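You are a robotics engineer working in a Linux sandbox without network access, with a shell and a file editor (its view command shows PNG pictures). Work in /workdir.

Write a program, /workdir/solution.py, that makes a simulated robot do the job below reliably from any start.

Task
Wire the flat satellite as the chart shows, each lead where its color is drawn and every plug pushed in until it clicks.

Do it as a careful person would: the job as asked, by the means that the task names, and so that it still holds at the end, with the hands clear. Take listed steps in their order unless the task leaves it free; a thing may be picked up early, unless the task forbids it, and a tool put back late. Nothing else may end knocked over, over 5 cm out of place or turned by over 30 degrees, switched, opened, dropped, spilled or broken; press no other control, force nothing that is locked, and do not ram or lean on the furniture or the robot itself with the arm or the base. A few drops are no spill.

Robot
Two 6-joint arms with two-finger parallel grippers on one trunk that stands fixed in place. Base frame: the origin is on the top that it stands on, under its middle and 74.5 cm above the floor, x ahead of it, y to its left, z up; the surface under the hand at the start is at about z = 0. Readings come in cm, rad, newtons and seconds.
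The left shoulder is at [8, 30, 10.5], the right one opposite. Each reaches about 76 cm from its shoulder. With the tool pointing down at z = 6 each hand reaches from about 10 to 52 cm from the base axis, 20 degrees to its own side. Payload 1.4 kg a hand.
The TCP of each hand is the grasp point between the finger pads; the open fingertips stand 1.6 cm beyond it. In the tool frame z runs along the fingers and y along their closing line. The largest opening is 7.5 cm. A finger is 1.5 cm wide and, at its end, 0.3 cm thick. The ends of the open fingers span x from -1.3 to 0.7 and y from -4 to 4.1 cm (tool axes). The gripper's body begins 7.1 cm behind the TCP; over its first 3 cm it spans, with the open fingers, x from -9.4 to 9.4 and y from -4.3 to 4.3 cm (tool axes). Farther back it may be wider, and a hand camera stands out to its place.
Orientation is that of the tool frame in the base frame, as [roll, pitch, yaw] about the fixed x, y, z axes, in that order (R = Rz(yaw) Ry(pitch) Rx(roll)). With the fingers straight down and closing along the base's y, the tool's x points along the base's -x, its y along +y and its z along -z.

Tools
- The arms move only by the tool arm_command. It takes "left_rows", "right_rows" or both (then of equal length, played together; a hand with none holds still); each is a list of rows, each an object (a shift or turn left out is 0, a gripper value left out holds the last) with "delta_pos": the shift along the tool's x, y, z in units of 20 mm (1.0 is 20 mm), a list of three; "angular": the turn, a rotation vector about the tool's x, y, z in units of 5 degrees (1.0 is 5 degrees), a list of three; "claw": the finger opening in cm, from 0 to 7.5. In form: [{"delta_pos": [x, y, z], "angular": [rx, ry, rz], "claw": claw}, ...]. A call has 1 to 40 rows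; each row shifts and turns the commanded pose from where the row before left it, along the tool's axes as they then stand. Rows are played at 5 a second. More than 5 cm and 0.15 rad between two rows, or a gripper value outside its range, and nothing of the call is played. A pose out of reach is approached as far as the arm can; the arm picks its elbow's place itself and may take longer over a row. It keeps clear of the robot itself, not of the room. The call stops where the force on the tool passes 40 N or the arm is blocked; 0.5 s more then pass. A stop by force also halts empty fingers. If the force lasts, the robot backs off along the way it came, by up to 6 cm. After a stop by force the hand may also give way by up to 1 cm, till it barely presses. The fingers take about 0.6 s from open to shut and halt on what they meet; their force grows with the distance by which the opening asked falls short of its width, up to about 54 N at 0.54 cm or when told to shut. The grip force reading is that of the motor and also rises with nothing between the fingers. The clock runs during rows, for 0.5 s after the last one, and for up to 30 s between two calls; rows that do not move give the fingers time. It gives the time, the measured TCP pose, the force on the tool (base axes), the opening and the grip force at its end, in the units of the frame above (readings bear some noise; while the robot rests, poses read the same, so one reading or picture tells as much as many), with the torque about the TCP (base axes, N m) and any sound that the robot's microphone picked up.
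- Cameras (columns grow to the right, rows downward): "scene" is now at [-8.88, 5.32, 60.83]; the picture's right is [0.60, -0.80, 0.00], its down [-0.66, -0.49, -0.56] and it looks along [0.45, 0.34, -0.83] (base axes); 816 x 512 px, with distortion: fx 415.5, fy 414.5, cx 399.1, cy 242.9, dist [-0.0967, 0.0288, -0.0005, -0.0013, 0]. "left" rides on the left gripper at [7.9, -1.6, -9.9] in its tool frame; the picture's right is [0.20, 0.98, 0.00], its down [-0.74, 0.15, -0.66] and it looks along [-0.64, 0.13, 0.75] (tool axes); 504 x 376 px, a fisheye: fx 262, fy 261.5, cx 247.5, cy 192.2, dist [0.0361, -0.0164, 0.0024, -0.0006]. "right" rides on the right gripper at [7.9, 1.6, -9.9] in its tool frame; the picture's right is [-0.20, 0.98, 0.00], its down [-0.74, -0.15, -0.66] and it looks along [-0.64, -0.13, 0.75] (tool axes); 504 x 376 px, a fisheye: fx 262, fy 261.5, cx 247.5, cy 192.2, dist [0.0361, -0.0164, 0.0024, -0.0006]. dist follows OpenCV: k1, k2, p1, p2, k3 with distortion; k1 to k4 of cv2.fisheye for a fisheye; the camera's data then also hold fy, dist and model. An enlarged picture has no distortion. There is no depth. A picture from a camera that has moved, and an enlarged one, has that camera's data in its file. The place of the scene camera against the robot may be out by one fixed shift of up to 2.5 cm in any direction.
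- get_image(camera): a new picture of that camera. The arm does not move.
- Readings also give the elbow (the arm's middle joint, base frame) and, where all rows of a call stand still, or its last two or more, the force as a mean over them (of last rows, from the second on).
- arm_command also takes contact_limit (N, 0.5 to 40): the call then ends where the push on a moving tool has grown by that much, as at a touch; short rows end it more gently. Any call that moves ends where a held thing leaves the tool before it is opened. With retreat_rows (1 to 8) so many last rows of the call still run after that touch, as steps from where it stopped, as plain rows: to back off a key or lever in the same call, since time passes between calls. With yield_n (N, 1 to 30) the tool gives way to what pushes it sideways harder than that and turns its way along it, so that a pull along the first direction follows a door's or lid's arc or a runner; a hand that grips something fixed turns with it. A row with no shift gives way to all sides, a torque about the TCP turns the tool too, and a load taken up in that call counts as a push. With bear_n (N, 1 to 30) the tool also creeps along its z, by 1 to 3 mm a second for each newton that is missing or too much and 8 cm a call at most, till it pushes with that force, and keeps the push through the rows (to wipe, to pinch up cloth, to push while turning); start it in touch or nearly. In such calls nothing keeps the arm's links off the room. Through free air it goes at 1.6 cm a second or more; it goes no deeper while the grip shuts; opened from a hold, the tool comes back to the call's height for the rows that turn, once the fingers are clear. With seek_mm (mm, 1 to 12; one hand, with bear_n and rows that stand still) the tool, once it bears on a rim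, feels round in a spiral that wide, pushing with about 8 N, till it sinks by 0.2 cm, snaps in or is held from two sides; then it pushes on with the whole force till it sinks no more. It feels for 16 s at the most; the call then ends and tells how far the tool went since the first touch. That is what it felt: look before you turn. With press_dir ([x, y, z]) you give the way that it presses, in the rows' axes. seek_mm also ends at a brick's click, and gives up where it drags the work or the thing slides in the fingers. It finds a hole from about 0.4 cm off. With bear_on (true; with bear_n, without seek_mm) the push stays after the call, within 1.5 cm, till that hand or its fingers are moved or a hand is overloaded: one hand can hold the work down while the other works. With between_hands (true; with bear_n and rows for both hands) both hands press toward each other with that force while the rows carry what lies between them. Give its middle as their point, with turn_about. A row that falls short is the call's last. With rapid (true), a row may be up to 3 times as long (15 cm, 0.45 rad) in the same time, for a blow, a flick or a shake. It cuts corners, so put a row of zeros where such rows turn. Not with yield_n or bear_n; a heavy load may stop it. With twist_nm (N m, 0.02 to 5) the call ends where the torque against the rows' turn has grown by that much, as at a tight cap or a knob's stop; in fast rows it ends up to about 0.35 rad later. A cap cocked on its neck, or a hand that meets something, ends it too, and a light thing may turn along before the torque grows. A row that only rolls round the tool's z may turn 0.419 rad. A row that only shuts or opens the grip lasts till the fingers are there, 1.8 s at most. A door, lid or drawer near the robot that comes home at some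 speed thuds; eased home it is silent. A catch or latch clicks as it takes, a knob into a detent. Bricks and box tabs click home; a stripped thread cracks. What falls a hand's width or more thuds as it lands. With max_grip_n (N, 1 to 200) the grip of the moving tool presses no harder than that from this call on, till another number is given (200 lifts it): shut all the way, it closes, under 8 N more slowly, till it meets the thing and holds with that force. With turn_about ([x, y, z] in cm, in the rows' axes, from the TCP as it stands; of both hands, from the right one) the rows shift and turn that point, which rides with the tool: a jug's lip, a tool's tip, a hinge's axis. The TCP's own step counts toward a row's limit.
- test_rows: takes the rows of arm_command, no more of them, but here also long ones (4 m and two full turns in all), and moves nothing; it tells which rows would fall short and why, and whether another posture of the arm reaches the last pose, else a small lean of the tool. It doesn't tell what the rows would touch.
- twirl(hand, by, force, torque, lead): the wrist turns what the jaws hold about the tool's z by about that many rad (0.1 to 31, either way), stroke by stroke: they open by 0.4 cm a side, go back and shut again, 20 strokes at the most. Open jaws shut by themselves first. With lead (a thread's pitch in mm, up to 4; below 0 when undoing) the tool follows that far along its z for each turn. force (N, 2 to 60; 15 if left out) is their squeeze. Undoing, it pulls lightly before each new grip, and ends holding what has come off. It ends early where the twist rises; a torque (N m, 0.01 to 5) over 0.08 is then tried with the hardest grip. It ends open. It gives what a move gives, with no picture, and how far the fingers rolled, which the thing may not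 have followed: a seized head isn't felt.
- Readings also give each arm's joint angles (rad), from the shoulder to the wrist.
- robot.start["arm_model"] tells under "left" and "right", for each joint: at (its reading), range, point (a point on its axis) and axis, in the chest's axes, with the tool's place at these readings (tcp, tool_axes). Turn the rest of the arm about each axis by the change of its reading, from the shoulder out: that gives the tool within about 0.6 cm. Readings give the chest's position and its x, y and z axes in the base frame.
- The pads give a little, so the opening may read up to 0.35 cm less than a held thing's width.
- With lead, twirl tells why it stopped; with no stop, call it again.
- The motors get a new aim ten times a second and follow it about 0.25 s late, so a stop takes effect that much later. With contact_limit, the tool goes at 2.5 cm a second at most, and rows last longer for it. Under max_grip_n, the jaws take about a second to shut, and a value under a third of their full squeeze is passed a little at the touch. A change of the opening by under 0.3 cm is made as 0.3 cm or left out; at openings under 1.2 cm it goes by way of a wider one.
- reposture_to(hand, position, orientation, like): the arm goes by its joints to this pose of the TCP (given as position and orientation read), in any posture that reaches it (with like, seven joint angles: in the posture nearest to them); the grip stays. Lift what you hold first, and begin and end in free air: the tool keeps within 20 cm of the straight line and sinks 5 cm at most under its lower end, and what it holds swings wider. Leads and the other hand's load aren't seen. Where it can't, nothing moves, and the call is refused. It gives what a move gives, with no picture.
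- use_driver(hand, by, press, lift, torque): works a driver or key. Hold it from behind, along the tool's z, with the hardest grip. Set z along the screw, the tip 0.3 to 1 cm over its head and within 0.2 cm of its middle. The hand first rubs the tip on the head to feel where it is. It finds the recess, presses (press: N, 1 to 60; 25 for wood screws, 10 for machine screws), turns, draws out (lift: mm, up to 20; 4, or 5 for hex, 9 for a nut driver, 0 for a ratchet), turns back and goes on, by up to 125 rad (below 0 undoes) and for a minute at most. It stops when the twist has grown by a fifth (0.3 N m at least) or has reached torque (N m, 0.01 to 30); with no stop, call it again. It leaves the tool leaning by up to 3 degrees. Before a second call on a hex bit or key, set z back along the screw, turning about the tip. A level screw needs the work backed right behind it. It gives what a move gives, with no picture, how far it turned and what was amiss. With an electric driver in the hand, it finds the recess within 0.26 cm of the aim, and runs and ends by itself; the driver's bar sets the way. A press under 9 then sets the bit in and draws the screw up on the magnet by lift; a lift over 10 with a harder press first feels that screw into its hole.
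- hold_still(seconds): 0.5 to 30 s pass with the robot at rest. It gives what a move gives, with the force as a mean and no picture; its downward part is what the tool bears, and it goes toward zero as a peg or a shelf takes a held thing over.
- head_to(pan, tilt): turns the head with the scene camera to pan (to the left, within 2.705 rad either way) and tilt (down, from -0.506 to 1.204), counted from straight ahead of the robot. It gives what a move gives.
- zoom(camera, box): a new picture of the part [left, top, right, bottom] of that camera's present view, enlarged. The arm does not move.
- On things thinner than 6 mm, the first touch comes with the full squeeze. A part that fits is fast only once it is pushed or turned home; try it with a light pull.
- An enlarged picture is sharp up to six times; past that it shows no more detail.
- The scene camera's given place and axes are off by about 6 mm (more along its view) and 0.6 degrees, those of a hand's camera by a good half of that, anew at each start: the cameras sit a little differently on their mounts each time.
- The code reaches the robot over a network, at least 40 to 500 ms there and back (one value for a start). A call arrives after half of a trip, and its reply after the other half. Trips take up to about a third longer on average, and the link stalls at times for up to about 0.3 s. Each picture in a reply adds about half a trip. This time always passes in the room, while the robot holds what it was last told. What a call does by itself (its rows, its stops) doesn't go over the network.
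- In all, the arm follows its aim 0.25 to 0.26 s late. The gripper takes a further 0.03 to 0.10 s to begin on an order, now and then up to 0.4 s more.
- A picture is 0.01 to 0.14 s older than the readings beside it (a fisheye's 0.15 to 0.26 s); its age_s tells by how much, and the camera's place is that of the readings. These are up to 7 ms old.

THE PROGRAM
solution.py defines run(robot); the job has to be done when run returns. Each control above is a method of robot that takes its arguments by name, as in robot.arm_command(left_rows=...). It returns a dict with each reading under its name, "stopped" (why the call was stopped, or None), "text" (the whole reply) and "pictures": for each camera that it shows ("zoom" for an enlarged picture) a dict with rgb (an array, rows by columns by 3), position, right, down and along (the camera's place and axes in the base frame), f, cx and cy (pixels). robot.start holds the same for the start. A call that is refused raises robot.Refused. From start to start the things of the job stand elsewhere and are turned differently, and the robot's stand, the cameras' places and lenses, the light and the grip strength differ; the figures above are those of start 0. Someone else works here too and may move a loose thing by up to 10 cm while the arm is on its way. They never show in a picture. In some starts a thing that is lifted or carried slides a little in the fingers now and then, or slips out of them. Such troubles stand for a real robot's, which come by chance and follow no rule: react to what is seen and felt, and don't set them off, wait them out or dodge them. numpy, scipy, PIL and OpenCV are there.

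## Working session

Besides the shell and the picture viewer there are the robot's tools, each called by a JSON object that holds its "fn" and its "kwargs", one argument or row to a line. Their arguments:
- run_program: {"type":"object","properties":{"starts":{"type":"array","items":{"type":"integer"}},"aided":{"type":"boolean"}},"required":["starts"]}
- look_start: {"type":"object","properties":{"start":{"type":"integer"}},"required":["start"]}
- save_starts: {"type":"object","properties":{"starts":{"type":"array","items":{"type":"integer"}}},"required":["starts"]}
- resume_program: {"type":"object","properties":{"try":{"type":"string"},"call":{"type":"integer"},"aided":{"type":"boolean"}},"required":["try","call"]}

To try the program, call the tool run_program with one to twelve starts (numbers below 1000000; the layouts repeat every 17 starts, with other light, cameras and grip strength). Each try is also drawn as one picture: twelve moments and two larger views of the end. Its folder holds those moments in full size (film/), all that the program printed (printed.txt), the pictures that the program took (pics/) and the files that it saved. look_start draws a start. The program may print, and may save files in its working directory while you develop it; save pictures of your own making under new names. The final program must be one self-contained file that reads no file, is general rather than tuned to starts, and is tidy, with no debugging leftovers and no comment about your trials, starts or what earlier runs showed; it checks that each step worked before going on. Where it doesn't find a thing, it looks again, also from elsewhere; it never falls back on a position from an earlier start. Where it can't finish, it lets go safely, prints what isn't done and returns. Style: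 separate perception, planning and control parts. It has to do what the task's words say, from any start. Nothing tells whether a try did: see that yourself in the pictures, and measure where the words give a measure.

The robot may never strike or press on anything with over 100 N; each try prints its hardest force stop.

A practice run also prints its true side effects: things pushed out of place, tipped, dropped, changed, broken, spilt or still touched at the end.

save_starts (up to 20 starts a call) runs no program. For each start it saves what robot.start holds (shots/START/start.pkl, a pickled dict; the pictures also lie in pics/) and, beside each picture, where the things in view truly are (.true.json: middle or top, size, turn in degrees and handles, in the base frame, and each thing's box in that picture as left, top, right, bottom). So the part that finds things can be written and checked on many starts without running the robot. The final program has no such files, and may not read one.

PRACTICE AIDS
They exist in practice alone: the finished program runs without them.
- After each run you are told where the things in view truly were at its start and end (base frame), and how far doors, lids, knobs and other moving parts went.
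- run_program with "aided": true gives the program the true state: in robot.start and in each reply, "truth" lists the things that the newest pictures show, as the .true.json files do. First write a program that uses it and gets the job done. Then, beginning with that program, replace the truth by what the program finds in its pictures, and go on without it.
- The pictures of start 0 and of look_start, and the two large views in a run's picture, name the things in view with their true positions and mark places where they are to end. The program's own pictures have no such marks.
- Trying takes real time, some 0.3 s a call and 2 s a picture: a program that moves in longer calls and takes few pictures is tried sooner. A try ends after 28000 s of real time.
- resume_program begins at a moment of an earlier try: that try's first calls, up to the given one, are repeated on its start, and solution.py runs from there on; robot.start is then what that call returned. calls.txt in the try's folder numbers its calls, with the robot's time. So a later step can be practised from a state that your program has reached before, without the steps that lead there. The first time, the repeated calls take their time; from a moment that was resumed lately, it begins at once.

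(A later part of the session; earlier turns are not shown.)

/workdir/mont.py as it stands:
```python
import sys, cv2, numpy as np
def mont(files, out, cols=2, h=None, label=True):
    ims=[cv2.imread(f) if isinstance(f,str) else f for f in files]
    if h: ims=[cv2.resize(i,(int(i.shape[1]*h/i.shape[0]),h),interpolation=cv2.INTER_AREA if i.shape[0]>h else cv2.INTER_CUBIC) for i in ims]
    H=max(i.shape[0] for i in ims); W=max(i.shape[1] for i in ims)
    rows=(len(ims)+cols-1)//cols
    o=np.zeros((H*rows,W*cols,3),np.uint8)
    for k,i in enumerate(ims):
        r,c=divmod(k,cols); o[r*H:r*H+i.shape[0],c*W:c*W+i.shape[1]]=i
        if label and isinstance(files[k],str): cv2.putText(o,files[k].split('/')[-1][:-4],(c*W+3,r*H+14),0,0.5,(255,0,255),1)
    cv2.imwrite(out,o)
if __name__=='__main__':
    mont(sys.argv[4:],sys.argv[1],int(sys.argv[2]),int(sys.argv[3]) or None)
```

```bash
cd /workdir && cat src/d_control.py && cat src/z_debug.py && cat build.py
```

```text
# ======================================================================================================
# Control
# ======================================================================================================

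FULL_GRIP, LIGHT_GRIP = 200, 4


class Setback(Exception):
    """A step did not work."""


class Link:
    """The robot with its latest readings."""

    def __init__(self, robot):
        self.robot, self.readings = robot, dict(robot.start)
        self.gains = {'scene': 1.0, 'left': 1.0, 'right': 1.0}

    def call(self, control, **arguments):
        try:
            reply = getattr(self.robot, control)(**arguments)
        except self.robot.Refused as refusal:
            raise Setback(f'{control} was refused: {refusal}') from None
        self.readings.update(reply)
        return reply

    def picture(self, camera):
        return View(self.call('get_image', camera=camera)['pictures'][camera], self.gains[camera])

    def zoom(self, camera, view, point, half_height):
        """Enlarged picture round a point, for a camera that stands as in the view."""
        half = half_height * view.size / view.size[1]
        middle = np.clip(view.project(point), half, view.size - half)
        box = [int(round(edge)) for edge in (*(middle - half), *(middle + half))]
        return View(self.call('zoom', camera=camera, box=box)['pictures']['zoom'], self.gains[camera])


class Head:
    """The scene camera."""

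    def __init__(self, link):
        self.link, self.shift = link, np.zeros(3)

    def true(self, view):
        return view.at(view.pose.moved(self.shift))

    def look_at(self, point):
        sight = point - np.array([-8.0, 3.0, 60.0])
        tilt = np.arctan2(-sight[2], np.linalg.norm(sight[:2]))
        self.link.call('head_to', pan=float(heading(sight)), tilt=float(min(tilt, 1.2)))
        return self.true(self.link.picture('scene'))

    def zoom(self, view, point, half_height):
        return self.true(self.link.zoom('scene', view, point, half_height))


class Arm:
    """One arm with its hand and camera. Poses and joints are the true ones, as far as they are known."""
    CREEP = np.array([0.02, 0.012, 0.02, 0.02, 0.03, 0.035])  # more than each joint's play from friction

    def __init__(self, link, side):
        self.link, self.side = link, side
        self.kin = Kinematics(link.readings['arm_model'][side], np.array(link.readings['chest position']))
        self.aim = self.kin.joints(self.read_pose())
        self.camera = View(link.readings['pictures'][side]).within(self.read_pose())
        self.mount, self.sights, self.heard = np.zeros(3), [], ''

    def reading(self, name):
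        return self.link.readings[f'{self.side}_{name}']

    def read_pose(self):
        return Pose(self.reading('position'), Rotation.from_euler('xyz', self.reading('orientation')).as_matrix())

    def joints(self):
        joints = self.kin.joints(self.read_pose())
        return np.where(np.isnan(joints), np.array(self.reading('joint angles'))[Kinematics.JOINTS], joints) + self.kin.offsets

    def tool(self):
        return self.kin.pose(self.joints())

    def lag(self):
        """How far the command leads the joints."""
        return self.aim + self.kin.offsets - self.joints()

    def holds_plug(self):
        return 1.1 < self.reading('width') < 1.65

    def clicked(self):
        return 'snap' in self.heard or 'click' in self.heard

    def in_tool(self, view):
        return view.within(self.read_pose() @ Pose(self.mount))

    def picture(self):
        """A picture from the hand, in the tool frame."""
        return self.in_tool(self.link.picture(self.side))

    def close_up(self, point=(0, 0, 2.0)):
        """An enlarged picture round a point near the fingertips, in the tool frame."""
        return self.in_tool(self.link.zoom(self.side, self.camera, point, 70))

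    def command(self, rows, **options):
        """Plays the rows; gives the number of the row that fell short, if one did."""
        reply = self.link.call('arm_command', **{f'{self.side}_rows': rows}, **options)
        self.heard += reply.get('heard') or ''
        if reply['stopped']:
            self.aim = self.joints() - self.kin.offsets
            raise Setback(f"the {self.side} arm {reply['stopped']}")
        short = re.search(r'out of reach.*?row (\d+)', reply['text'])
        return short and int(short[1])

    def play(self, stops, opening):
        """Commands the joints through these stops, one row each."""
        poses = [self.kin.pose(joints) for joints in stops]
        changes = [a.inv() @ b for a, b in zip(poses, poses[1:])]
        rows = [{'delta_pos': (change.p / 2).tolist(), 'angular': (np.degrees(rvec(change.R)) / 5).tolist()} for change in changes]
        if opening is not None:
            rows[0]['claw'] = opening
        short = self.command(rows)
        self.aim = stops[-1]
        if short:
            self.aim = np.clip(self.joints() - self.kin.offsets, *np.sort(stops[short - 1:short + 1], axis=0))
            if self.kin.pose(self.aim).apart(poses[-1])[0] > 1.2:
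                raise Setback(f'the {self.side} arm fell short')

    def move(self, path, step=3.5, opening=None):
        """Commands the joints through the path, easing in and out, by about `step` cm a row."""
        if any(joints is None or np.isnan(joints).any() for joints in path):
            raise Setback('a pose is out of reach')
        low, high = self.kin.range.T
        corners = [self.aim, *(np.clip(joints - self.kin.offsets, low + 0.025, high - 0.025) for joints in path)]
        fine = np.concatenate([np.linspace(a, b, 6, endpoint=False) for a, b in zip(corners, corners[1:])] + [corners[-1:]])
        poses = [self.kin.pose(joints) for joints in fine]
        way = np.cumsum([0] + [max(np.divide(a.apart(b), (step, min(0.06 * step, 0.125)))) + 1e-9 for a, b in zip(poses, poses[1:])])
        count = int(np.ceil(way[-1] + 1.0))
        strides = np.minimum(1, 0.5 * np.minimum(np.arange(count) + 1, count - np.arange(count)))
        marks = np.r_[0, np.cumsum(strides) * way[-1] / strides.sum(), way[-1]]
        stops = np.array([np.interp(marks, way, angles) for angles in fine.T]).T
        for first in range(0, len(stops) - 1, 40):
            self.play(stops[first:first + 41], opening)
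        note('move', self)

    def settle(self):
        """In free air, where the joints are close to their command: puts right what is believed of that."""
        if np.abs(self.lag()).max() > 0.045:
            note('resync', np.degrees(self.lag()))
            self.aim = self.joints() - self.kin.offsets

    def follow(self, poses, step):
        """Takes the tool through the poses, leading the joints by as much as they trail now."""
        lead = np.clip(self.lag(), -0.12, 0.12)
        self.move([self.kin.joints(pose) + lead for pose in poses], step)

    def steer(self, pose, tolerance, tries=3, step=1.5):
        """Brings the tool to the pose by its readings."""
        for _ in range(tries):
            self.follow([pose], step)
            if self.tool().apart(pose)[0] < tolerance:
                break

    def creep(self, pose, lead):
        """Comes down on the pose with every joint moving one way, so that friction holds each back by the same
        amount each time; `lead` makes up for that."""
        joints = self.kin.joints(pose)
        above = self.kin.joints(pose.moved(0.8 * UP)) - joints
        ways = np.where([0, 1, 1, 1, 0, 0], np.sign(above), -1)
        self.move([joints + lead + above + ways * self.CREEP, joints + lead], step=0.5)
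        return joints - self.joints()

    def press(self, pose, point, lead, force):
        """Commands the pose with the joints leading so that this point of the tool bears straight down with that force."""
        joints = self.kin.joints(pose)
        self.move([joints + lead + self.kin.lead_for(joints, point, -force * UP)], step=0.25 if abs(force) < 3 else 0.6)

    def grip(self, force):
        self.command([{'claw': 0.0}] * 5, max_grip_n=force)

    def open(self, opening):
        self.command([{'claw': opening}] * 3, max_grip_n=FULL_GRIP)


# ---------------------------------------------------------------- development logging
import pickle, time, traceback, os
np.set_printoptions(precision=2, suppress=True, linewidth=250)
DBG = {'calls': 0, 'link': None, 'truth': [], 'moves': [], 'job': None, 't0': time.time()}
RESUME = None
STOP_AFTER = None
MAX_REAL = None
MAX_BEGINS = None
LOOK = None
SCRIPT = None
class Done(Exception): pass
import builtins
def print(*a, **k):
    with open('log.txt', 'a') as f: builtins.print(*a, file=f)
    if str(a[0]).lstrip().startswith(('With ', 'While', 'Not done', 'All leads', 'END', 'Traceback')): builtins.print(str(a[0]).strip()[:110], *a[1:])
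def _pack(o):
    if isinstance(o, Link): return ('@link', o.gains)
    if type(o).__name__ in globals() and isinstance(globals()[type(o).__name__], type) and hasattr(o, '__dict__'): return ('@obj', type(o).__name__, _pack(o.__dict__))
    if isinstance(o, dict): return {k: _pack(v) for k, v in o.items()}
    if isinstance(o, (list, tuple)): return type(o)(_pack(v) for v in o)
    return o
def _unpack(o, link):
    if isinstance(o, tuple) and o and isinstance(o[0], str) and o[0] == '@link':
        if len(o) > 1: link.gains = o[1]
        return link
    if isinstance(o, tuple) and o and isinstance(o[0], str) and o[0] == '@obj':
        x = object.__new__(globals()[o[1]]); x.__dict__.update(_unpack(o[2], link)); return x
    if isinstance(o, dict): return {k: _unpack(v, link) for k, v in o.items()}
    if isinstance(o, (list, tuple)): return type(o)(_unpack(v, link) for v in o)
    return o
def _true(color, near):
    ts = [t for t in DBG['truth'] if t['name'] == color + ' plug']
    return min(ts, key=lambda t: np.linalg.norm(np.array(t['centre']) - near)) if ts else None
def _ts(color, near):
    t = _true(color, near)
    return f" TRUE {t['centre']} yaw {t['yaw']-90:.0f} tilt {t['tilt']}" if t else ''
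def note(kind, *a):
    t = f"{DBG['link'].readings['time_s']:.0f}s #{DBG['calls']}"
    if kind == 'move':
        arm = a[0]; DBG['moves'].append((arm.side, arm.aim.copy(), arm.joints() - arm.kin.offsets)); return
    if kind == 'begin':
        pickle.dump((_pack(a[2]), DBG['calls'], {k: v for k, v in DBG['link'].readings.items() if k != 'pictures'}), open(f"ck{DBG['calls']}.pkl", 'wb')); pickle.dump(DBG['moves'], open('moves.pkl', 'wb'))
        print(t, '=========', a[0], a[1], 'real %.0f' % (time.time() - DBG['t0']), flush=True)
        DBG['begins'] = DBG.get('begins', 0) + 1
        if MAX_REAL and time.time() - DBG['t0'] > MAX_REAL or MAX_BEGINS and DBG['begins'] > MAX_BEGINS + len(a[2].room.seated): raise Done
        if STOP_AFTER is not None and len(a[2].room.seated) >= STOP_AFTER: raise Done
    elif kind == 'sight':
        arm, board, spots = a; B = board and arm.tool() @ board; G = DBG['job'].room.board
        print(t, 'sight', spots, *((B @ (G.inv() @ arm.tool().p) - arm.tool().p, np.degrees(rvec(B.R @ G.R.T))) if B else ()))
    elif kind in ('hand sees', 'head sees'):
        print(t, kind, a[0], *[f"{p.p} yaw {np.degrees(heading(p.R[:, 2])):.0f} s{s:.2f}" + _ts(a[0], p.p) + ';' for p, s in a[1]], '' if a[1] else [x['centre'] for x in DBG['truth'] if x['name'] == a[0] + ' plug'])
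    elif kind == 'down': print(t, 'down err', a[0].tool().p - a[1].p, 'held', a[2].p, 'th %.0f' % np.degrees(plug_angle(a[2])), 'F', a[0].reading('force'))
    elif kind == 'refine': print(t, 'refine', a[1].p, 'd', a[1].p - a[2].p, 'yaw %.0f rise %.0f' % (np.degrees(heading(a[1].R[:, 2])), np.degrees(np.arcsin(a[1].R[2, 2]))), a[3], _ts(a[0], a[1].p))
    elif kind == 'held':
        W = a[3].tool() @ a[1]
        print(t, 'held', a[1].p, 'th %.1f' % np.degrees(plug_angle(a[1])), a[2], 'w', a[3].reading('width'), 'at', W.p, 'tilt %.0f' % np.degrees(np.arccos(-W.R[2, 2])) + _ts(a[0], W.p))
    elif kind == 'tip': print(t, ' tip err', a[0].tool().p - a[1].p, 'lag', np.degrees(a[0].lag()).round(1), 'w', a[0].reading('width'))
    elif kind == 'look':
        if LOOK:
            job = a[0]; job.head.look_at(job.left.tool().p * [1, 1, 0] + [0, 0, 14])
            print(t, 'look', job.left.tool().p, [(x['name'][0], x['centre'], x['yaw'] - 90, x['tilt']) for x in DBG['truth'] if x['name'].endswith('plug') and x['tilt'] > 5 or x['name'] == a[1] + ' plug'])
    elif kind == 'trace':
        if not isinstance(a[0], Setback): print(traceback.format_exc())
    elif kind == 'push': print(t, ' push', a[0], 'F', *a[1:])
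    elif kind in ('before push', 'missed'):
        print(t, kind, _ts(a[0], a[2].tool().p))
    else: print(t, kind, *a)
_call = Link.call
def _logged(self, control, **arguments):
    DBG['calls'] += 1; DBG['link'] = self
    reply = _call(self, control, **arguments)
    if reply.get('truth'):
        DBG['truth'] = reply['truth']
        for x in reply['truth']:
            if x['name'].endswith('plug') and x['tilt'] < 12 and x['centre'][2] < 5.5:
                key = (x['name'], round(x['centre'][0] / 2), round(x['centre'][1] / 2)); old = DBG.setdefault('z', {}).get(key); DBG['z'][key] = x['centre'][2]
                if old is not None and x['centre'][2] > old + 0.05: print('   RAISED #%d' % DBG['calls'], x['name'], x['centre'])
    if reply.get('heard') and 'snap' not in reply['heard']: print('   heard', reply['heard'])
    extra = [l for l in reply['text'].split('\n') if control == 'arm_command' and not l.startswith(('left_', 'right_', 'chest', 'head', 'time_s', 'heard')) and 'joints allow' not in l and 'stops so far' not in l]
    if extra: print('   #%d' % DBG['calls'], extra)
    return reply
Link.call = _logged
_init = Job.__init__
def _job(self, robot):
    _init(self, robot); DBG['job'] = self; DBG['link'] = self.link
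Job.__init__ = _job
_run = run
def run(robot):
    try:
        if RESUME:
            link = Link(robot); state, DBG['calls'], old = pickle.load(open(RESUME, 'rb')); link.readings = {**old, **link.readings}
            job = DBG['job'] = _unpack(state, link); DBG['link'] = link; job.wire_all()
        elif SCRIPT:
            job = Job(robot); job.prepare(); globals()[SCRIPT](job)
        else: _run(robot)
    except Done: pass
    except Exception: traceback.print_exc(); print(traceback.format_exc())
    print('\n' * 3 + 'END seated', len(DBG['job'].room.seated), 'real %.0f' % (time.time() - DBG['t0']))

def t_orange(job):
    job.attempt('orange', job.connect, 'orange')
    if job.room.anchor('orange') is not None: job.attempt('orange', job.lay_anew, 'orange')
    job.wire('orange')
    job.attempt('orange', job.press_home, 'COMPUTER POWER')
    job.plugs_from_hand(job.left, 'red')
    job.inspect()

def t_var(job):
    global plan_insertions
    variant = 0
    print('END variant', ['reverse', 'yaw'][variant])
    if variant == 0:
        Job.next_socket = lambda self, color: min(self.empty_sockets(color), key=lambda s: SOCKETS[s][1])
    else:
        old = plan_insertions
        def new(kin, room, held, socket):
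            yaws = old(kin, room, held, socket)
            return sorted(yaws[:max(1, len(yaws) * 3 // 4)], key=lambda y: abs(y - 1.1)) if socket == 'COMPUTER POWER' else yaws
        plan_insertions = new
    job.wire('orange')
    job.inspect()
import glob,sys,re
src=''.join(open(f).read() for f in sorted(glob.glob('/workdir/src/[a-y]_*.py')))
if sys.argv[1:]==['final']:
    src=''.join(l for l in src.splitlines(True) if not l.lstrip().startswith('note('))
else:
    dbg=open('/workdir/src/z_debug.py').read()
    for a in sys.argv[1:]:
        k,v=a.split('=',1)
        if k=='RESUME':
            r,c=v.split(':'); v=repr(glob.glob(f'/workdir/runs/{r}*')[0]+f'/ck{c}.pkl')
        dbg=dbg.replace(f'{k} = None',f'{k} = {v}',1)
    src+=dbg
compile(src,'solution.py','exec'); open('/workdir/solution.py','w').write(src)
```

```bash
cd /workdir && sed -n 1,270p src/b_perception.py
```

```text
# ======================================================================================================
# Perception
# ======================================================================================================

class View:
    """A picture with its camera."""

    def __init__(self, picture, gains=1.0):
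        self.rgb = np.ascontiguousarray(np.minimum(picture['rgb'] * gains + 0.5, 255), np.uint8)
        axes = np.array([picture[key] for key in ('right', 'down', 'along')], float).T
        self.pose = Pose(picture['position'], Rotation.from_matrix(axes).as_matrix())
        self.f = np.array([picture['f'], picture.get('fy', picture['f'])], float)
        self.c = np.array([picture['cx'], picture['cy']], float)
        self.model, self.dist = picture.get('model'), np.array(picture.get('dist', []), float)
        self.size = np.array(self.rgb.shape[1::-1])

    def at(self, pose):
        other = copy.copy(self)
        other.pose = pose
        return other

    def within(self, frame):
        """The same view, with its camera given in that frame."""
        return self.at(frame.inv() @ self.pose)

    def project(self, points):
        local = (np.asarray(points, float) - self.pose.p) @ self.pose.R
        xy, z = local[..., :2], local[..., 2:]
        if self.model == 'fisheye':
            r = np.linalg.norm(xy, axis=-1, keepdims=True) + 1e-9
            angle = np.minimum(np.arctan2(r, z), 1.6)
            return self.c + self.f * xy / r * angle * np.polyval(np.r_[self.dist[::-1], 1], angle ** 2)
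        xy = np.clip(xy / np.maximum(z, 1e-3), -2, 2)
        if self.model:
            k1, k2, p1, p2, k3 = self.dist
            x, y = xy[..., 0], xy[..., 1]
            r2 = x * x + y * y
            gain = 1 + r2 * (k1 + r2 * (k2 + r2 * k3))
            xy = np.stack([x * gain + 2 * p1 * x * y + p2 * (r2 + 2 * x * x), y * gain + p1 * (r2 + 2 * y * y) + 2 * p2 * x * y], -1)
        return self.c + self.f * xy

    def rays(self, pixels):
        pixels = np.asarray(pixels, float)
        flat = ((pixels - self.c) / self.f).reshape(-1, 1, 2)
        if self.model == 'fisheye':
            flat = cv2.fisheye.undistortPoints(flat, np.eye(3), self.dist)
        elif self.model:
            flat = cv2.undistortPoints(flat, np.eye(3), self.dist)
        rays = np.concatenate([flat.reshape(pixels.shape), np.ones(pixels.shape[:-1] + (1,))], -1) @ self.pose.R.T
        return rays / np.linalg.norm(rays, axis=-1, keepdims=True)

    def on_plane(self, pixels, z):
        rays = self.rays(pixels)
        return self.pose.p + rays * (z - self.pose.p[2]) / np.minimum(rays[..., 2:], -1e-3)

    def shows(self, pixels, margin=0):
        return np.all((pixels >= margin) & (pixels <= self.size - 1 - margin), axis=-1)

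    def top_view(self, area, scale, z=0.0):
        """The plane at height z, x along the rows and y along the columns; also where it is in the picture."""
        x, y = np.meshgrid(np.arange(area[0], area[1], 1 / scale), np.arange(area[2], area[3], 1 / scale), indexing='ij')
        pixels = self.project(np.stack([x, y, np.full_like(x, z)], -1))
        return sample(self.rgb, pixels), self.shows(pixels)


def sample(image, pixels):
    flat = np.asarray(pixels, np.float32).reshape(-1, pixels.shape[-2], 2)
    values = cv2.remap(image, flat, None, cv2.INTER_LINEAR, borderMode=cv2.BORDER_REPLICATE)
    return values.reshape(pixels.shape[:-1] + image.shape[2:])


def blur(image, sigma):
    return cv2.GaussianBlur(image, (0, 0), sigma)


def ramp(value, low, high):
    return np.clip((value - low) / (high - low), 0, 1)


def tones(rgb):
    """Brightness and two color differences, on a compressed scale."""
    v = np.log(rgb.astype(np.float32) + 25)
    return np.stack([v.mean(-1), v[..., 0] - v[..., 2], v[..., 1] - (v[..., 0] + v[..., 2]) / 2], -1)


def color_match(rgb, color):
    hue, saturation, value = np.moveaxis(cv2.cvtColor(rgb.astype(np.float32) / 255, cv2.COLOR_RGB2HSV), -1, 0)
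    low, high, least = HUES[color]
    off = np.abs((hue - (low + high) / 2 + 180) % 360 - 180) - (high - low) / 2
    return (ramp(-off, -2, 2) * ramp(saturation, least - 0.1, least + 0.05) * ramp(value, 0.03, 0.07)).astype(np.float32)


def darkness(rgb):
    value = rgb.max(-1).astype(np.float32)
    return ramp(value / np.percentile(value, 80), 0.65, 0.35)


def subpixel_peak(score):
    """Row and column of the highest score, and that score; 0 where it lies on the rim."""
    _, peak, _, (col, row) = cv2.minMaxLoc(score)
    at = np.array([row, col], float)
    if not (0 < row < score.shape[0] - 1 and 0 < col < score.shape[1] - 1):
        return at, 0.0
    for k, (a, b, c) in enumerate((score[row - 1:row + 2, col], score[row, col - 1:col + 2])):
        at[k] += 0.5 * (a - c) / min(a - 2 * b + c, -1e-9)
    return at, peak


def thick_spots(match):
    """Pixels in the middle of the patches of a color and the patches' half widths there, thickest first."""
    mask = cv2.morphologyEx((match > 0.5).astype(np.uint8), cv2.MORPH_CLOSE, np.ones((3, 3), np.uint8))
    half = blur(cv2.distanceTransform(mask, cv2.DIST_L2, 5), 1.0)
    rows, cols = np.nonzero((half >= cv2.dilate(half, np.ones((5, 5), np.uint8))) & (half > 1.5))
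    order = np.argsort(-half[rows, cols])
    return np.c_[cols, rows][order].astype(float), half[rows, cols][order] + 0.3


# ------------------------------------------------------------------------------------------ the board

def find_board(view):
    """Rough pose of the board in a wide picture, and how well it matches."""
    scale, area = 3, (0, 80, -45, 65)
    top = tones(blur(view.top_view(area, scale, LID_Z)[0], 0.6))
    x, y = np.meshgrid(np.arange(-10, 19, 1 / scale), np.arange(-22, 23, 1 / scale), indexing='ij')
    sight = view.pose.p - view.on_plane(view.c, LID_Z)
    best = (None, 0.0)
    for yaw in np.radians(np.arange(-30, 31, 2)):
        u, v, _ = np.moveaxis(np.stack([x, y, 0 * x], -1) @ Rz(yaw), -1, 0)
        drawn = np.full(x.shape + (3,), 135, np.uint8)
        for depth, shade in ((3.0, 0.7), (1.5, 0.7), (0.0, 1.0)):
            du, dv, _ = depth * sight / sight[2] @ Rz(yaw)
            for name, (x0, x1, y0, y1) in BOXES.items():
                drawn[(u - du > x0) & (u - du < x1) & (v - dv > y0) & (v - dv < y1)] = shade * np.array(LID_COLORS[name])
        mask = ((u > -8) & (u < 15) & (v > -18) & (v < 19)).astype(np.float32)
        score = np.nan_to_num(cv2.matchTemplate(top, tones(drawn), cv2.TM_CCOEFF_NORMED, mask=mask), posinf=0)
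        _, peak, _, (col, row) = cv2.minMaxLoc(score)
        if peak > best[1]:
            best = (Pose([area[0] + row / scale + 10, area[2] + col / scale + 22, LID_Z], Rz(yaw)), peak)
    return best


def find_ring(view, xy, reach):
    """Middle of the socket's ring near xy and how clear it is, for a view in the board frame."""
    scale, half = 20, 1.5
    top, seen = view.top_view(np.repeat(xy, 2) + np.array([-1, 1, -1, 1]) * (half + reach), scale)
    if seen.mean() < 0.9:
        return None, 0.0
    gx, gy = np.gradient(blur(tones(top), 1.0), axis=(0, 1))
    xx, cross, yy = (gx * gx).sum(-1), (gx * gy).sum(-1), (gy * gy).sum(-1)
    edges = (np.stack([xx - yy, 2 * cross], -1) / (xx + yy + 1e-4)[..., None]).astype(np.float32)
    u, v = np.meshgrid(*[np.arange(-half, half + 1e-6, 1 / scale)] * 2, indexing='ij')
    r, angle = np.hypot(u, v), np.arctan2(v, u)
    weight = np.exp(-((r - RING_RADIUS) / 0.06) ** 2) + np.exp(-((r - 0.48) / 0.08) ** 2)
    ring = (np.stack([np.cos(2 * angle), np.sin(2 * angle)], -1) * (weight / weight.sum())[..., None]).astype(np.float32)
    at, peak = subpixel_peak(cv2.matchTemplate(edges, ring, cv2.TM_CCORR))
    return np.array(xy) - reach + at / scale, peak


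def resect(view, points, pixels, prior, turn_sd):
    """The view moved so that the points fall on the pixels, held lightly to the prior pose; also the misses in cm."""
    points, pixels = np.array(points), np.array(pixels)
    cm = np.linalg.norm(points - view.pose.p, axis=1)[:, None] / view.f

    def placed(x):
        return view.at(Pose(prior.p + x[:3], rotv(x[3:]) @ prior.R))

    def misses(x):
        return (placed(x).project(points) - pixels) * cm

    x = np.r_[view.pose.p - prior.p, rvec(view.pose.R @ prior.R.T)]
    spread = np.repeat([3.0, turn_sd], 3)
    for soft in (0.2, 0.03):
        x = least_squares(lambda x: np.r_[misses(x).ravel(), 0.02 * x / spread], x, loss='cauchy', f_scale=soft, x_scale=spread).x
    return placed(x), np.linalg.norm(misses(x), axis=1)


def fit_rings(view, board):
    """Exact pose of the bare board in an enlarged scene picture, and the number of rings that agree."""
    seen = view.within(board)
    prior = seen.pose
    for reach in (1.6, 0.3, 0.2):
        rings = [(xy, *find_ring(seen, xy, reach)) for xy in SOCKETS.values()]
        pairs = [(np.r_[xy, 0], seen.project(np.r_[at, 0])) for xy, at, score in rings if score > 0.35]
        if len(pairs) < 6:
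            return None, 0
        seen, miss = resect(seen, *zip(*pairs), prior, turn_sd=0.015)
    return view.pose @ seen.pose.inv(), int((miss < 0.06).sum())


def white_gains(views):
    """Gains for red, green and blue that take the color cast off the gray lids, for views in the board frame."""
    tops = [view.top_view(BOXES[name], 3) for view in views for name in ('RADIO', 'SENSOR')]
    gray = np.concatenate([top[seen] for top, seen in tops]) + 1.0
    return np.median(gray.mean(1, keepdims=True) / gray, axis=0) if len(gray) > 100 else 1.0


class BoardMap:
    """Top view of the lids, by whose lettering any later picture is placed against the board."""

    def __init__(self, view, board):
        self.maps = {scale: self.flatten(view.within(board), 0, scale)[0] for scale in (6, 16)}
        spots = [(x, y) for x0, x1, y0, y1 in BOXES.values() for x in np.linspace(x0 + 1.0, x1 - 1.0, 7)
                 for y in np.linspace(y0 + 1.0, y1 - 1.0, int((y1 - y0) / 0.9))]
        self.spots = [spot for spot in spots if np.ptp(self.maps[16][self.window(spot, 16, 8)]) > 0.3]

    @staticmethod
    def flatten(view, pad, scale):
        top, seen = view.top_view(np.array(BOARD_AREA) + np.array([-1, 1, -1, 1]) * pad / scale, 2 * scale)
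        return blur(tones(top)[..., 0], 1.6)[::2, ::2].copy(), seen[::2, ::2]

    @staticmethod
    def window(spot, scale, half, pad=0):
        i, j = np.round((np.array(spot) - BOARD_AREA[::2]) * scale).astype(int)
        return np.s_[i - half:i + half + 2 * pad + 1, j - half:j + half + 2 * pad + 1]

    def matches(self, view, scale, half, reach):
        """For each spot in view: its place, and how well it matches at each shift."""
        pad, half = round(reach * scale), round(half * scale)
        top, seen = self.flatten(view, pad, scale)
        for spot in self.spots:
            window = self.window(spot, scale, half, pad)
            valid = cv2.erode(seen[window].astype(np.uint8), np.ones((2 * half + 1,) * 2, np.uint8))[half:-half, half:-half]
            if valid.any():
                patch = self.maps[scale][self.window(spot, scale, half)]
                yield np.r_[np.round(np.array(spot) * scale) / scale, 0], cv2.matchTemplate(top[window], patch, cv2.TM_CCOEFF_NORMED) * valid

    def locate(self, view, guess, reach):
        """Pose of the board in the frame that the view is given in, and the number of spots that agree."""
        seen = view.within(guess)
        prior = seen.pose
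        votes = [blur(cv2.dilate(np.maximum(score - 0.5, 0) ** 2, np.ones((3, 3))), 1.5) for _, score in self.matches(seen, 6, 1.6, reach)]
        if len(votes) < 6:
            return None, 0
        seen = seen.at(prior.moved(np.r_[round(reach * 6) - subpixel_peak(sum(votes))[0], 0] / 6))
        for scale, half, near in ((6, 1.3, 1.0), (6, 1.0, 0.7), (16, 0.8, 0.3), (16, 0.8, 0.2)):
            peaks = [(point, *subpixel_peak(score)) for point, score in self.matches(seen, scale, half, near)]
            pairs = [(point, seen.project(point + np.r_[at - round(near * scale), 0] / scale)) for point, at, peak in peaks if peak > 0.7]
            if len(pairs) < 6:
                return None, 0
            seen, miss = resect(seen, *zip(*pairs), prior, turn_sd=0.06)
        return view.pose @ seen.pose.inv(), int((miss < 0.04).sum())


# ------------------------------------------------------------------------------------------ the chart

def chart_pose(board, aside=0.0):
    """The chart's face: origin in the middle of its foot, x up the face, y to the left, z toward the reader."""
    return board @ Pose([CHART_FOOT, aside, -LID_Z], Ry(CHART_LEAN - np.pi / 2))


def read_chart(view, board):
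    """The two sockets of each color, from the dots at the ends of its line, and how far the chart stands
    to the left of the board; None if the dots are not all plain."""
    scale, area = 10, (2, 32, -35, 35)
    face = blur(view.within(chart_pose(board)).top_view(area, scale)[0], 1.0)
    paper = np.median(face[:200, 250:450].reshape(-1, 3), axis=0)
    face = np.clip(face * (paper.mean() / paper * [1.03, 1, 0.95]) ** 0.7, 0, 255)
    choices = []
    for color in HUES:
        dots = []
        for pixel, half in zip(*thick_spots(color_match(face, color))):
            dot = pixel[::-1] / scale + area[::2]
            if 0.6 < half / scale < 1.5 and all(np.linalg.norm(dot - other[:2]) > 3 for other in dots):
                dots.append((*dot, color))
        choices.append(list(itertools.combinations(dots[:3], 2)))
    places, best = np.array(list(SOCKETS.values())), (1.5, None)
    for pairs in itertools.product(*choices):
        dots = sorted(sum(pairs, ()), reverse=True)
```

```bash
cd /workdir && sed -n 270,530p src/b_perception.py; ls runs | tail -30; ls dev
```

```text
        dots = sorted(sum(pairs, ()), reverse=True)
        dots = [dot for row in (dots[:5], dots[5:]) for dot in sorted(row, key=lambda dot: -dot[1])]
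        drawn = np.array([[up, left, 1] for up, left, _ in dots])
        miss = np.abs(drawn @ np.linalg.lstsq(drawn, places, rcond=None)[0] - places).max()
        if miss < best[0]:
            wiring = {color: [name for name, dot in zip(SOCKETS, dots) if dot[2] == color] for color in HUES}
            best = (miss, (wiring, drawn[:, 1].mean() - places[:, 1].mean()))
    return best[1]


# ------------------------------------------------------------------------------------ plugs and fingers

class Outline:
    """Points on a thing's outline in its own frame, each with the way along the outline, the way out, and its part."""

    def __init__(self, pieces):
        rows = [np.broadcast_arrays(*piece[:3], np.full(3, piece[3])) for piece in pieces]
        self.points, self.along, self.out, part = (np.concatenate(column) for column in zip(*rows))
        self.part = part[:, 0]

    def seen(self, view):
        """Pixels and outward unit normals, for a view in the thing's frame."""
        pixels = view.project(self.points)
        along = view.project(self.points + 0.01 * self.along) - pixels
        normal = along[:, ::-1] * [1, -1] / (np.linalg.norm(along, axis=1, keepdims=True) + 1e-9)
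        return pixels, normal * np.sign(((view.project(self.points + 0.01 * self.out) - pixels) * normal).sum(1, keepdims=True))


def find_edges(tone, likeness, pixels, normal, part, reach):
    """How far along each normal the part ends, in pixels, and how clearly."""
    steps, rows = np.arange(-reach - 2.5, reach + 2.6, 0.5), np.arange(len(pixels))
    at = pixels[:, None] + steps[:, None] * normal[:, None]
    tone, like = sample(tone, at), sample(likeness, at)[rows, :, part]
    slope = np.linalg.norm(tone[:, 5:-3] - tone[:, 3:-5], axis=-1)
    score = np.sqrt(slope) * like[:, :-8] * (1 - 0.7 * like[:, 8:]) * np.exp(-0.5 * (steps[4:-4] / reach) ** 2)
    k = score.argmax(1).clip(2, slope.shape[1] - 3)
    k = k + np.array([slope[rows, k + d] for d in (-1, 0, 1)]).argmax(0) - 1
    a, b, c = (slope[rows, k + d] for d in (-1, 0, 1))
    offset = steps[4:-4][k] + 0.5 * np.clip(0.5 * (a - c) / np.minimum(a - 2 * b + c, -1e-6), -1, 1)
    return offset, ramp(score.max(1), 0.03, 0.2)


def robust_loss(z, plain):
    """Cauchy loss and its derivatives, but plain squares for the last few terms."""
    rho = np.array([np.log1p(z), 1 / (1 + z), -1 / (1 + z) ** 2])
    rho[:, -plain:] = z[-plain:], np.ones(plain), np.zeros(plain)
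    return rho


def fit_outline(view, outline_from, place, spread, likeness, reaches, usable=None):
    """The pose place(x) whose outline lies on the picture's edges, x held to 0 within the spread;
    also the share of each part's outline that was found."""
    tone, x = blur(tones(view.rgb), 0.8), np.zeros(len(spread))
    for reach in reaches:
        seen = view.within(place(x))
        outline, scale = outline_from(seen.pose.p), view.f[0] / np.linalg.norm(seen.pose.p)
        pixels, normal = outline.seen(seen)
        offset, weight = find_edges(tone, likeness, pixels, normal, outline.part, max(2.0, round(reach * scale)))
        free = view.shows(pixels, 3) & (usable(pixels) if usable else True)
        noise = 0.5 + 0.015 * scale

        def misses(x):
            return (((view.project(place(x) @ outline.points) - pixels) * normal).sum(1) - offset) / noise

        x = least_squares(lambda x: np.r_[misses(x) * weight * free, x / spread], x, x_scale=spread, max_nfev=30,
                          f_scale=max(1, 0.25 * reach * scale / noise), loss=lambda z: robust_loss(z, len(spread))).x
    found = (np.abs(misses(x)) < 1.5) * weight
    parts = [free & (outline.part == k) for k in range(likeness.shape[2])]
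    return place(x), np.array([found[part].sum() / max(5, part.sum()) for part in parts])


def finger_corners(opening, side):
    return (FINGER + [0, opening / 2, 0]) * [1, side, 1]


def finger_outline(eye, opening):
    pieces = []
    for side in (-1, 1):
        corners = finger_corners(opening, side)
        flat = (corners - eye)[:, :2] / (corners - eye)[:, 2:]
        hull = corners[cv2.convexHull(flat.astype(np.float32) * 1000, returnPoints=False)[:, 0]]
        for a, b in zip(hull, np.roll(hull, 1, 0)):
            if max(a[2], b[2]) > 1:
                points = np.linspace(a, b, 12)[1:-1]
                pieces.append((points[points[:, 2] > -0.5], unit(b - a), unit((a + b) / 2 - corners.mean(0)), 0))
    return Outline(pieces)


def find_fingers(view, opening):
    """Shift of the fingers from their nominal place and the share of their outline found, for a view in the tool frame."""
    outline = finger_outline(view.pose.p, opening)
    normal, light = outline.seen(view)[1], blur(tones(view.rgb)[..., 0], 1.0)
    grid = np.stack(np.meshgrid(*[np.arange(-0.9, 0.91, 0.1)] * 3), -1).reshape(-1, 3)
    pixels = view.project(outline.points + grid[:, None])
    step = np.clip(sample(light, pixels + 1.5 * normal) - sample(light, pixels - 1.5 * normal), -0.3, 0.3)
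    first = grid[step.mean(1).argmax()]
    likeness = np.dstack([0.3 + 0.7 * darkness(blur(view.rgb, 0.8))] * 2)
    pose, found = fit_outline(view, lambda eye: finger_outline(eye, opening), lambda x: Pose(first + x), np.full(3, 0.3), likeness, (0.15, 0.1))
    return pose.p, found[0]


def finger_test(view, opening):
    """Test for pixels that no finger covers, for a view in the tool frame."""
    mask = np.zeros(view.rgb.shape[:2], np.uint8)
    for side in (-1, 1):
        corners = finger_corners(opening, side)
        corners = np.r_[corners, corners[[2, 3, 6, 7]] + np.array([[-2, 0, -2], [0, 0, -2]] * 2)]
        cv2.fillConvexPoly(mask, cv2.convexHull(np.int32(view.project(corners).round())), 1)
    size = int(view.f[0] / 90) | 1
    mask = cv2.dilate(mask, np.ones((size, size), np.uint8)).astype(np.float32)
    return lambda pixels: sample(mask, pixels) < 0.5


def plug_outline(eye):
    """Outline of a plug's body (part 0), pin (1) and strain relief (2) as seen from the eye."""
    far = np.hypot(eye[0], eye[1]) + 1e-9
    u = np.array([eye[0], eye[1], 0]) / far
    v, pieces = np.cross(UP, u), []

    def radial(angle):
        return np.multiply.outer(np.cos(angle), u) + np.multiply.outer(np.sin(angle), v)

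    def sides(z0, z1, r0, r1, count, part):
        t = np.linspace(0, 1, count)[:, None]
        for sign in (-1, 1):
            way = radial(sign * np.arccos(min(r0 / far, 1)))
            pieces.append(((z0 + t * (z1 - z0)) * UP + (r0 + t * (r1 - r0)) * way, UP, way, part))

    def arc(height, radius, angles, end, part):
        pieces.append((height * UP + radius * radial(angles), radial(angles + np.pi / 2), end * UP, part))

    near, hidden = np.linspace(-1.13, 1.13, 13), 0.8 * BODY_R * abs(eye[2]) / far
    sides(-1.1, 1.2, BODY_R, BODY_R, 14, 0)
    sides(BODY_END + 0.1 + min(hidden, 0.8) * (eye[2] < 0), PIN_END - 0.1, PIN_R, PIN_R, 4, 1)
    sides(-BODY_END - 0.2 - min(hidden, 0.6) * (eye[2] > 0), RELIEF_END + 0.1, RELIEF_R[0] - 0.03, RELIEF_R[1] + 0.015, 4, 2)
    arc(PIN_END - 0.05, PIN_R, near[1::2] + np.pi * (eye[2] > PIN_END), 1, 1)
    for end, root in ((1, PIN_R), (-1, RELIEF_R[0])):
        arc(end * BODY_END, root if end * eye[2] > BODY_END else BODY_R, near, end, 0)
    return Outline(pieces)


def plug_likeness(rgb, color):
    """For each pixel, how like it is to a plug's body, pin and strain relief."""
    rgb = blur(rgb, 0.8)
    match = color_match(rgb, color)
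    return np.stack([match, 0.6 * (1 - 0.7 * match), darkness(rgb) * (1 - match)], -1).astype(np.float32)


def best_plug(view, poses, shifts, likeness, usable=None):
    """Of these poses, each tried with these shifts in its own frame, the one that looks most like a plug; also its score."""
    best = (None, -1.0)
    for pose in poses:
        seen = view.within(pose)
        outline = plug_outline(seen.pose.p)
        step = max(1.0, 0.15 * view.f[0] / np.linalg.norm(seen.pose.p)) * outline.seen(seen)[1]
        pixels = seen.project(outline.points + shifts[:, None])
        inside, outside = (sample(likeness, pixels + sign * step)[:, np.arange(len(step)), outline.part] for sign in (-1, 1))
        gain = (inside - 0.7 * outside - 0.3) * np.array([1, 0.5, 0.7])[outline.part]
        score = (gain * view.shows(pixels) * (usable(pixels) if usable else 1)).mean(1)
        ends = sample(likeness, seen.project(np.outer([-3.3, -2.8, -2.0, 2.0, 2.8, 3.3], UP) + shifts[:, None]))
        score += 0.03 * (ends[..., 0] @ [1, 1, 0, -1, -1, -1] + ends[..., 2] @ [0, 0, 2, -1, 0, 0])
        if score.max() > best[1]:
            best = (Pose(pose @ shifts[score.argmax()], pose.R), score.max())
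    return best


def find_held_plug(view, color, opening, angles):
    """Pose of the plug between the fingers and the shares of its outline found, for a view in the tool frame."""
    likeness, usable = plug_likeness(view.rgb, color), finger_test(view, opening)
    shifts = np.array([(x, 0, z) for x in np.arange(-1.2, 1.21, 0.15) for z in np.arange(-1.5, 2.2, 0.15)])
    angles, fits = np.arange(*angles, 0.08), []
    for some in np.array_split(angles, len(angles) // 7 + 1):
        first, _ = best_plug(view, [Pose([-0.3, 0, 0.7], Ry(angle)) for angle in some], shifts, likeness, usable)
        fits.append(fit_outline(view, plug_outline, lambda x: Pose(first.p + x[:3], first.R @ Ry(x[4]) @ Rx(x[3])),
                                np.array([0.6, 0.15, 0.6, 0.04, 0.2]), likeness, (0.2, 0.12, 0.07), usable))
    return max(fits, key=lambda fit: fit[1] @ [3, 1, 1])


def resting_on(board, plug, eye):
    """The plug moved along the line of sight till it touches the lids."""
    ray = unit(plug.p - eye)
    return plug.moved(np.clip(-underside(board.inv() @ plug) / (ray @ board.R[:, 2]), -0.7, 0.7) * ray)


def find_loose_plugs(view, color, room, usable=None):
    """The plugs of a color that lie about, clearest first, each with its score."""
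    likeness = plug_likeness(view.rgb, color)
    shifts = np.array([(0, y, z) for y in (-0.2, 0, 0.2) for z in np.arange(-0.9, 0.91, 0.15)])
    tried, plugs = [room.board @ socket_point(name, BODY_END) for name, seated in room.seated.items() if seated == color], []
    for pixel, half in zip(*thick_spots(likeness[..., 0])):
        ray = view.rays(pixel)
        middle = room.resting_point(view.pose.p, ray)
        if (middle is None or len(tried) > 8 or not 0.38 < half * np.linalg.norm(middle - view.pose.p) / view.f[0] < 1.4
                or any(np.linalg.norm(np.cross(point - view.pose.p, ray)) < 1.3 for point in tried)):
            continue
        tried.append(middle)
        first, score = best_plug(view, [plug_pose(middle, yaw) for yaw in np.arange(0, 2 * np.pi, 0.2)], shifts, likeness, usable)
        if score < 0.12:
            continue
        across = unit(np.cross(ray, UP))
        axes = np.array([across, np.cross(ray, across), ray])
        plug, found = fit_outline(view, plug_outline, lambda x: plug_pose(first.p + x[:3] @ axes, heading(first.R[:, 2]) + x[3], x[4]),
                                  np.array([0.5, 0.5, 0.4, 0.3, 0.08]), likeness, (0.25, 0.15, 0.1), usable)
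        sunk = (PLATE_Z if room.plate_distance(plug.p) < BODY_R else 0.0) - 0.25 - underside(plug)
        if found[0] > 0.45 and all(np.linalg.norm(plug.p - other.p) > 1.2 for other, _ in plugs):
            plugs.append((plug.moved(max(0.0, sunk) * ray / ray[2]), score))
    return sorted(plugs, key=lambda plug: -plug[1])


def find_cable(view, color):
    """Points on the table where the picture shows this lead's color."""
    rows, cols = np.nonzero(color_match(view.rgb, color) > 0.5)
    return view.on_plane(np.c_[cols, rows][::4], 0.3) if len(rows) else np.empty((0, 3))


def refine_plug(view, color, guess, usable):
    """Exact pose of a lying plug in an enlarged picture, and the shares of its outline found."""
    likeness, yaw, ray = plug_likeness(view.rgb, color), heading(guess.R[:, 2]), unit(guess.p - view.pose.p)
    shifts = np.array([(0, y, z) for y in np.arange(-0.45, 0.46, 0.15) for z in np.arange(-0.6, 0.61, 0.2)])
    poses = [plug_pose(guess.p + depth * ray, yaw + turn, rise) for depth in (-0.6, 0.6) for turn in (-0.15, 0, 0.15) for rise in (0.3, 0, -0.3, -0.6)]
    first, _ = best_plug(view, poses, shifts, likeness, usable)
    yaw, rise = heading(first.R[:, 2]), np.arcsin(first.R[2, 2])
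    return fit_outline(view, plug_outline, lambda x: plug_pose(first.p + x[:3], yaw + x[3], rise + x[4]),
                       np.array([0.7, 0.7, 0.7, 0.2, 0.3]), likeness, (0.3, 0.2, 0.12, 0.07), usable)


def look_into_socket(view, socket, color):
    """How far the plug in this socket stands proud of its seat, for a view in the board frame; None if none is there."""
    likeness = plug_likeness(view.rgb, color) * np.float32([1, 0, 1])
    shifts = np.array(list(itertools.product((-0.1, 0, 0.1), (-0.1, 0, 0.1), np.arange(-0.8, 0.11, 0.1))))
    first, score = best_plug(view, [Pose(socket_point(socket, BODY_END), DOWN)], shifts, likeness)
    if score < 0:
        return None
    plug, _ = fit_outline(view, plug_outline, lambda x: Pose(socket_point(socket, first.p[2]) + x, DOWN),
                          np.array([0.03, 0.03, 0.3]), likeness, (0.2, 0.12, 0.08))
    return plug.p[2] - BODY_END


# ---------------------------------------------------------------------------------------- calibration

def fit_arm(kin, sights, board, board_sd):
    """The arm's joint offsets and the board's pose that best explain the sights, which are pairs of joint
    readings and the tool's pose in the board frame as the hand camera saw it."""
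    def board_at(x):
        return Pose([board.p[0] + x[6], board.p[1] + x[7], LID_Z], Rz(heading(board.R[:, 0]) + x[8]))

    spread = np.r_[np.full(6, 0.04), board_sd, board_sd, board_sd / 100]

    def misses(x):
        pairs = [(board_at(x) @ seen, kin.pose(joints + x[:6])) for joints, seen in sights]
        return np.concatenate([np.r_[(a.p - b.p) / 0.15, rvec(a.R @ b.R.T) / 0.008] for a, b in pairs] + [x / spread])

    x = least_squares(misses, np.r_[kin.offsets, 0, 0, 0], x_scale=spread, f_scale=2.0, loss=lambda z: robust_loss(z, 9)).x
    return x[:6], board_at(x)
027_start200
027_start201
027_start202
027_start203
027_start204
027_start205
027_start206
027_start207
027_start208
027_start209
027_start210
027_start211
028_start200
028_start201
028_start202
028_start203
028_start204
028_start205
028_start206
028_start207
028_start208
028_start209
028_start210
028_start211
029_start200
029_start203
029_start204
029_start205
029_start208
029_start209
__pycache__
bias.py
boards.pkl
chart2.py
chk.py
chk2.py
ck.py
ends.py
feas.py
feas2.py
held2.py
held3.py
hues.py
hues2.py
insp.py
kin.py
lib.py
load.py
percep.py
pic.py
pics.py
plugs.py
probe_fit.py
probe_fit2.py
probe_other.py
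push3.py
push4.py
pushstats.py
pushstats2.py
seq.py
sock.py
sock2.py
stiff.py
t1.py
t10.py
t11.py
t12.py
t13.py
t2.py
t3.py
t4.py
t5.py
t6.py
t7.py
t8.py
t9.py
tails.py
tip2.py
tip3.py
tipstats.py
u1.py
u2.py
u3.py
unused.py
wb.py
wb2.py
```

```bash
cd /workdir && cat dev/ends.py dev/seq.py dev/pics.py && ls runs/027_start209 && ls runs/027_start209/film && python3 dev/ends.py '027_*' 3 400
```

```text
import cv2,glob,os,sys
sys.path.insert(0,'/workdir')
from mont import mont
ims=[]
x0,x1,y1=map(int,sys.argv[4].split(',')) if len(sys.argv)>4 else (40,760,430)
for d in sorted(sum([glob.glob('/workdir/runs/'+p) for p in sys.argv[1].split(',')],[])):
    if len(open(d+'/calls.txt').readlines())<30: continue
    f=sorted(glob.glob(d+'/pics/*_zoom.png'),key=lambda p:int(os.path.basename(p).split('_')[0]))[-1]
    im=cv2.imread(f)[:y1,x0:x1].copy(); cv2.putText(im,d[-12:-9]+' '+d[-3:],(4,26),0,0.9,(255,0,255),2); ims.append(im)
mont(ims,'/workdir/v/a.png',int(sys.argv[2]),int(sys.argv[3]))
"""seq.py RUN t0 t1 [kinds] cols h -> montage of the pictures between two sim times"""
import sys,glob,os,cv2
sys.path.insert(0,'/workdir')
from mont import mont
def listing(r):
    d=glob.glob('/workdir/runs/'+r)[0]
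    calls=[l.split() for l in open(d+'/calls.txt')]
    pc=[(int(c[0]),float(c[1])) for c in calls if len(c)>3 and c[3] in('zoom','get_image')]
    pics=[p for p in sorted(glob.glob(d+'/pics/*.png'),key=lambda p:int(os.path.basename(p).split('_')[0])) if not os.path.basename(p).startswith('000')]
    assert len(pc)==len(pics)
    return [(c,t,p) for (c,t),p in zip(pc,pics)]
if __name__=='__main__':
    r,t0,t1,kinds,cols,h=sys.argv[1:7]; ims=[]
    for c,t,p in listing(r):
        if float(t0)<=t<=float(t1) and any(k in p for k in kinds.split(',')):
            im=cv2.imread(p); cv2.putText(im,f'#{c} {t:.0f}s',(4,22),0,0.8*im.shape[0]/376,(255,0,255),2); ims.append(im)
    print(len(ims)); mont(ims,'/workdir/v/a.png',int(cols),int(h))
"""pics.py cols h RUN:call ... -> montage (pictures at or after the call if call ends with +)"""
import sys,glob,os
sys.path.insert(0,'/workdir')
from mont import mont
import cv2
def pic(spec):
    r,c=spec.split(':'); d=glob.glob('/workdir/runs/'+r)[0]
    calls=[l.split() for l in open(d+'/calls.txt')]
    pc=[int(c[0]) for c in calls if len(c)>3 and c[3] in('zoom','get_image')]
    pics=[p for p in sorted(glob.glob(d+'/pics/*.png'),key=lambda p:int(os.path.basename(p).split('_')[0])) if not os.path.basename(p).startswith('000')]
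    assert len(pc)==len(pics),(len(pc),len(pics))
    i=min(i for i,k in enumerate(pc) if k>=int(c[:-1])) if c.endswith('+') else max(i for i,k in enumerate(pc) if k<=int(c))
    return pics[i],f'{r} #{pc[i]}'
if __name__=='__main__':
    ims=[]
    for s in sys.argv[3:]:
        f,l=pic(s); im=cv2.imread(f); cv2.putText(im,l,(4,16),0,0.55,(255,0,255),2); ims.append(im)
    mont(ims,'/workdir/v/a.png',int(sys.argv[1]),int(sys.argv[2]))
calls.txt
film
film.png
pics
printed.txt
solution.py
00_0s.png
01_36s.png
02_78s.png
03_137s.png
04_219s.png
05_315s.png
06_441s.png
07_606s.png
08_748s.png
09_919s.png
10_1077s.png
11_1176s.png
```

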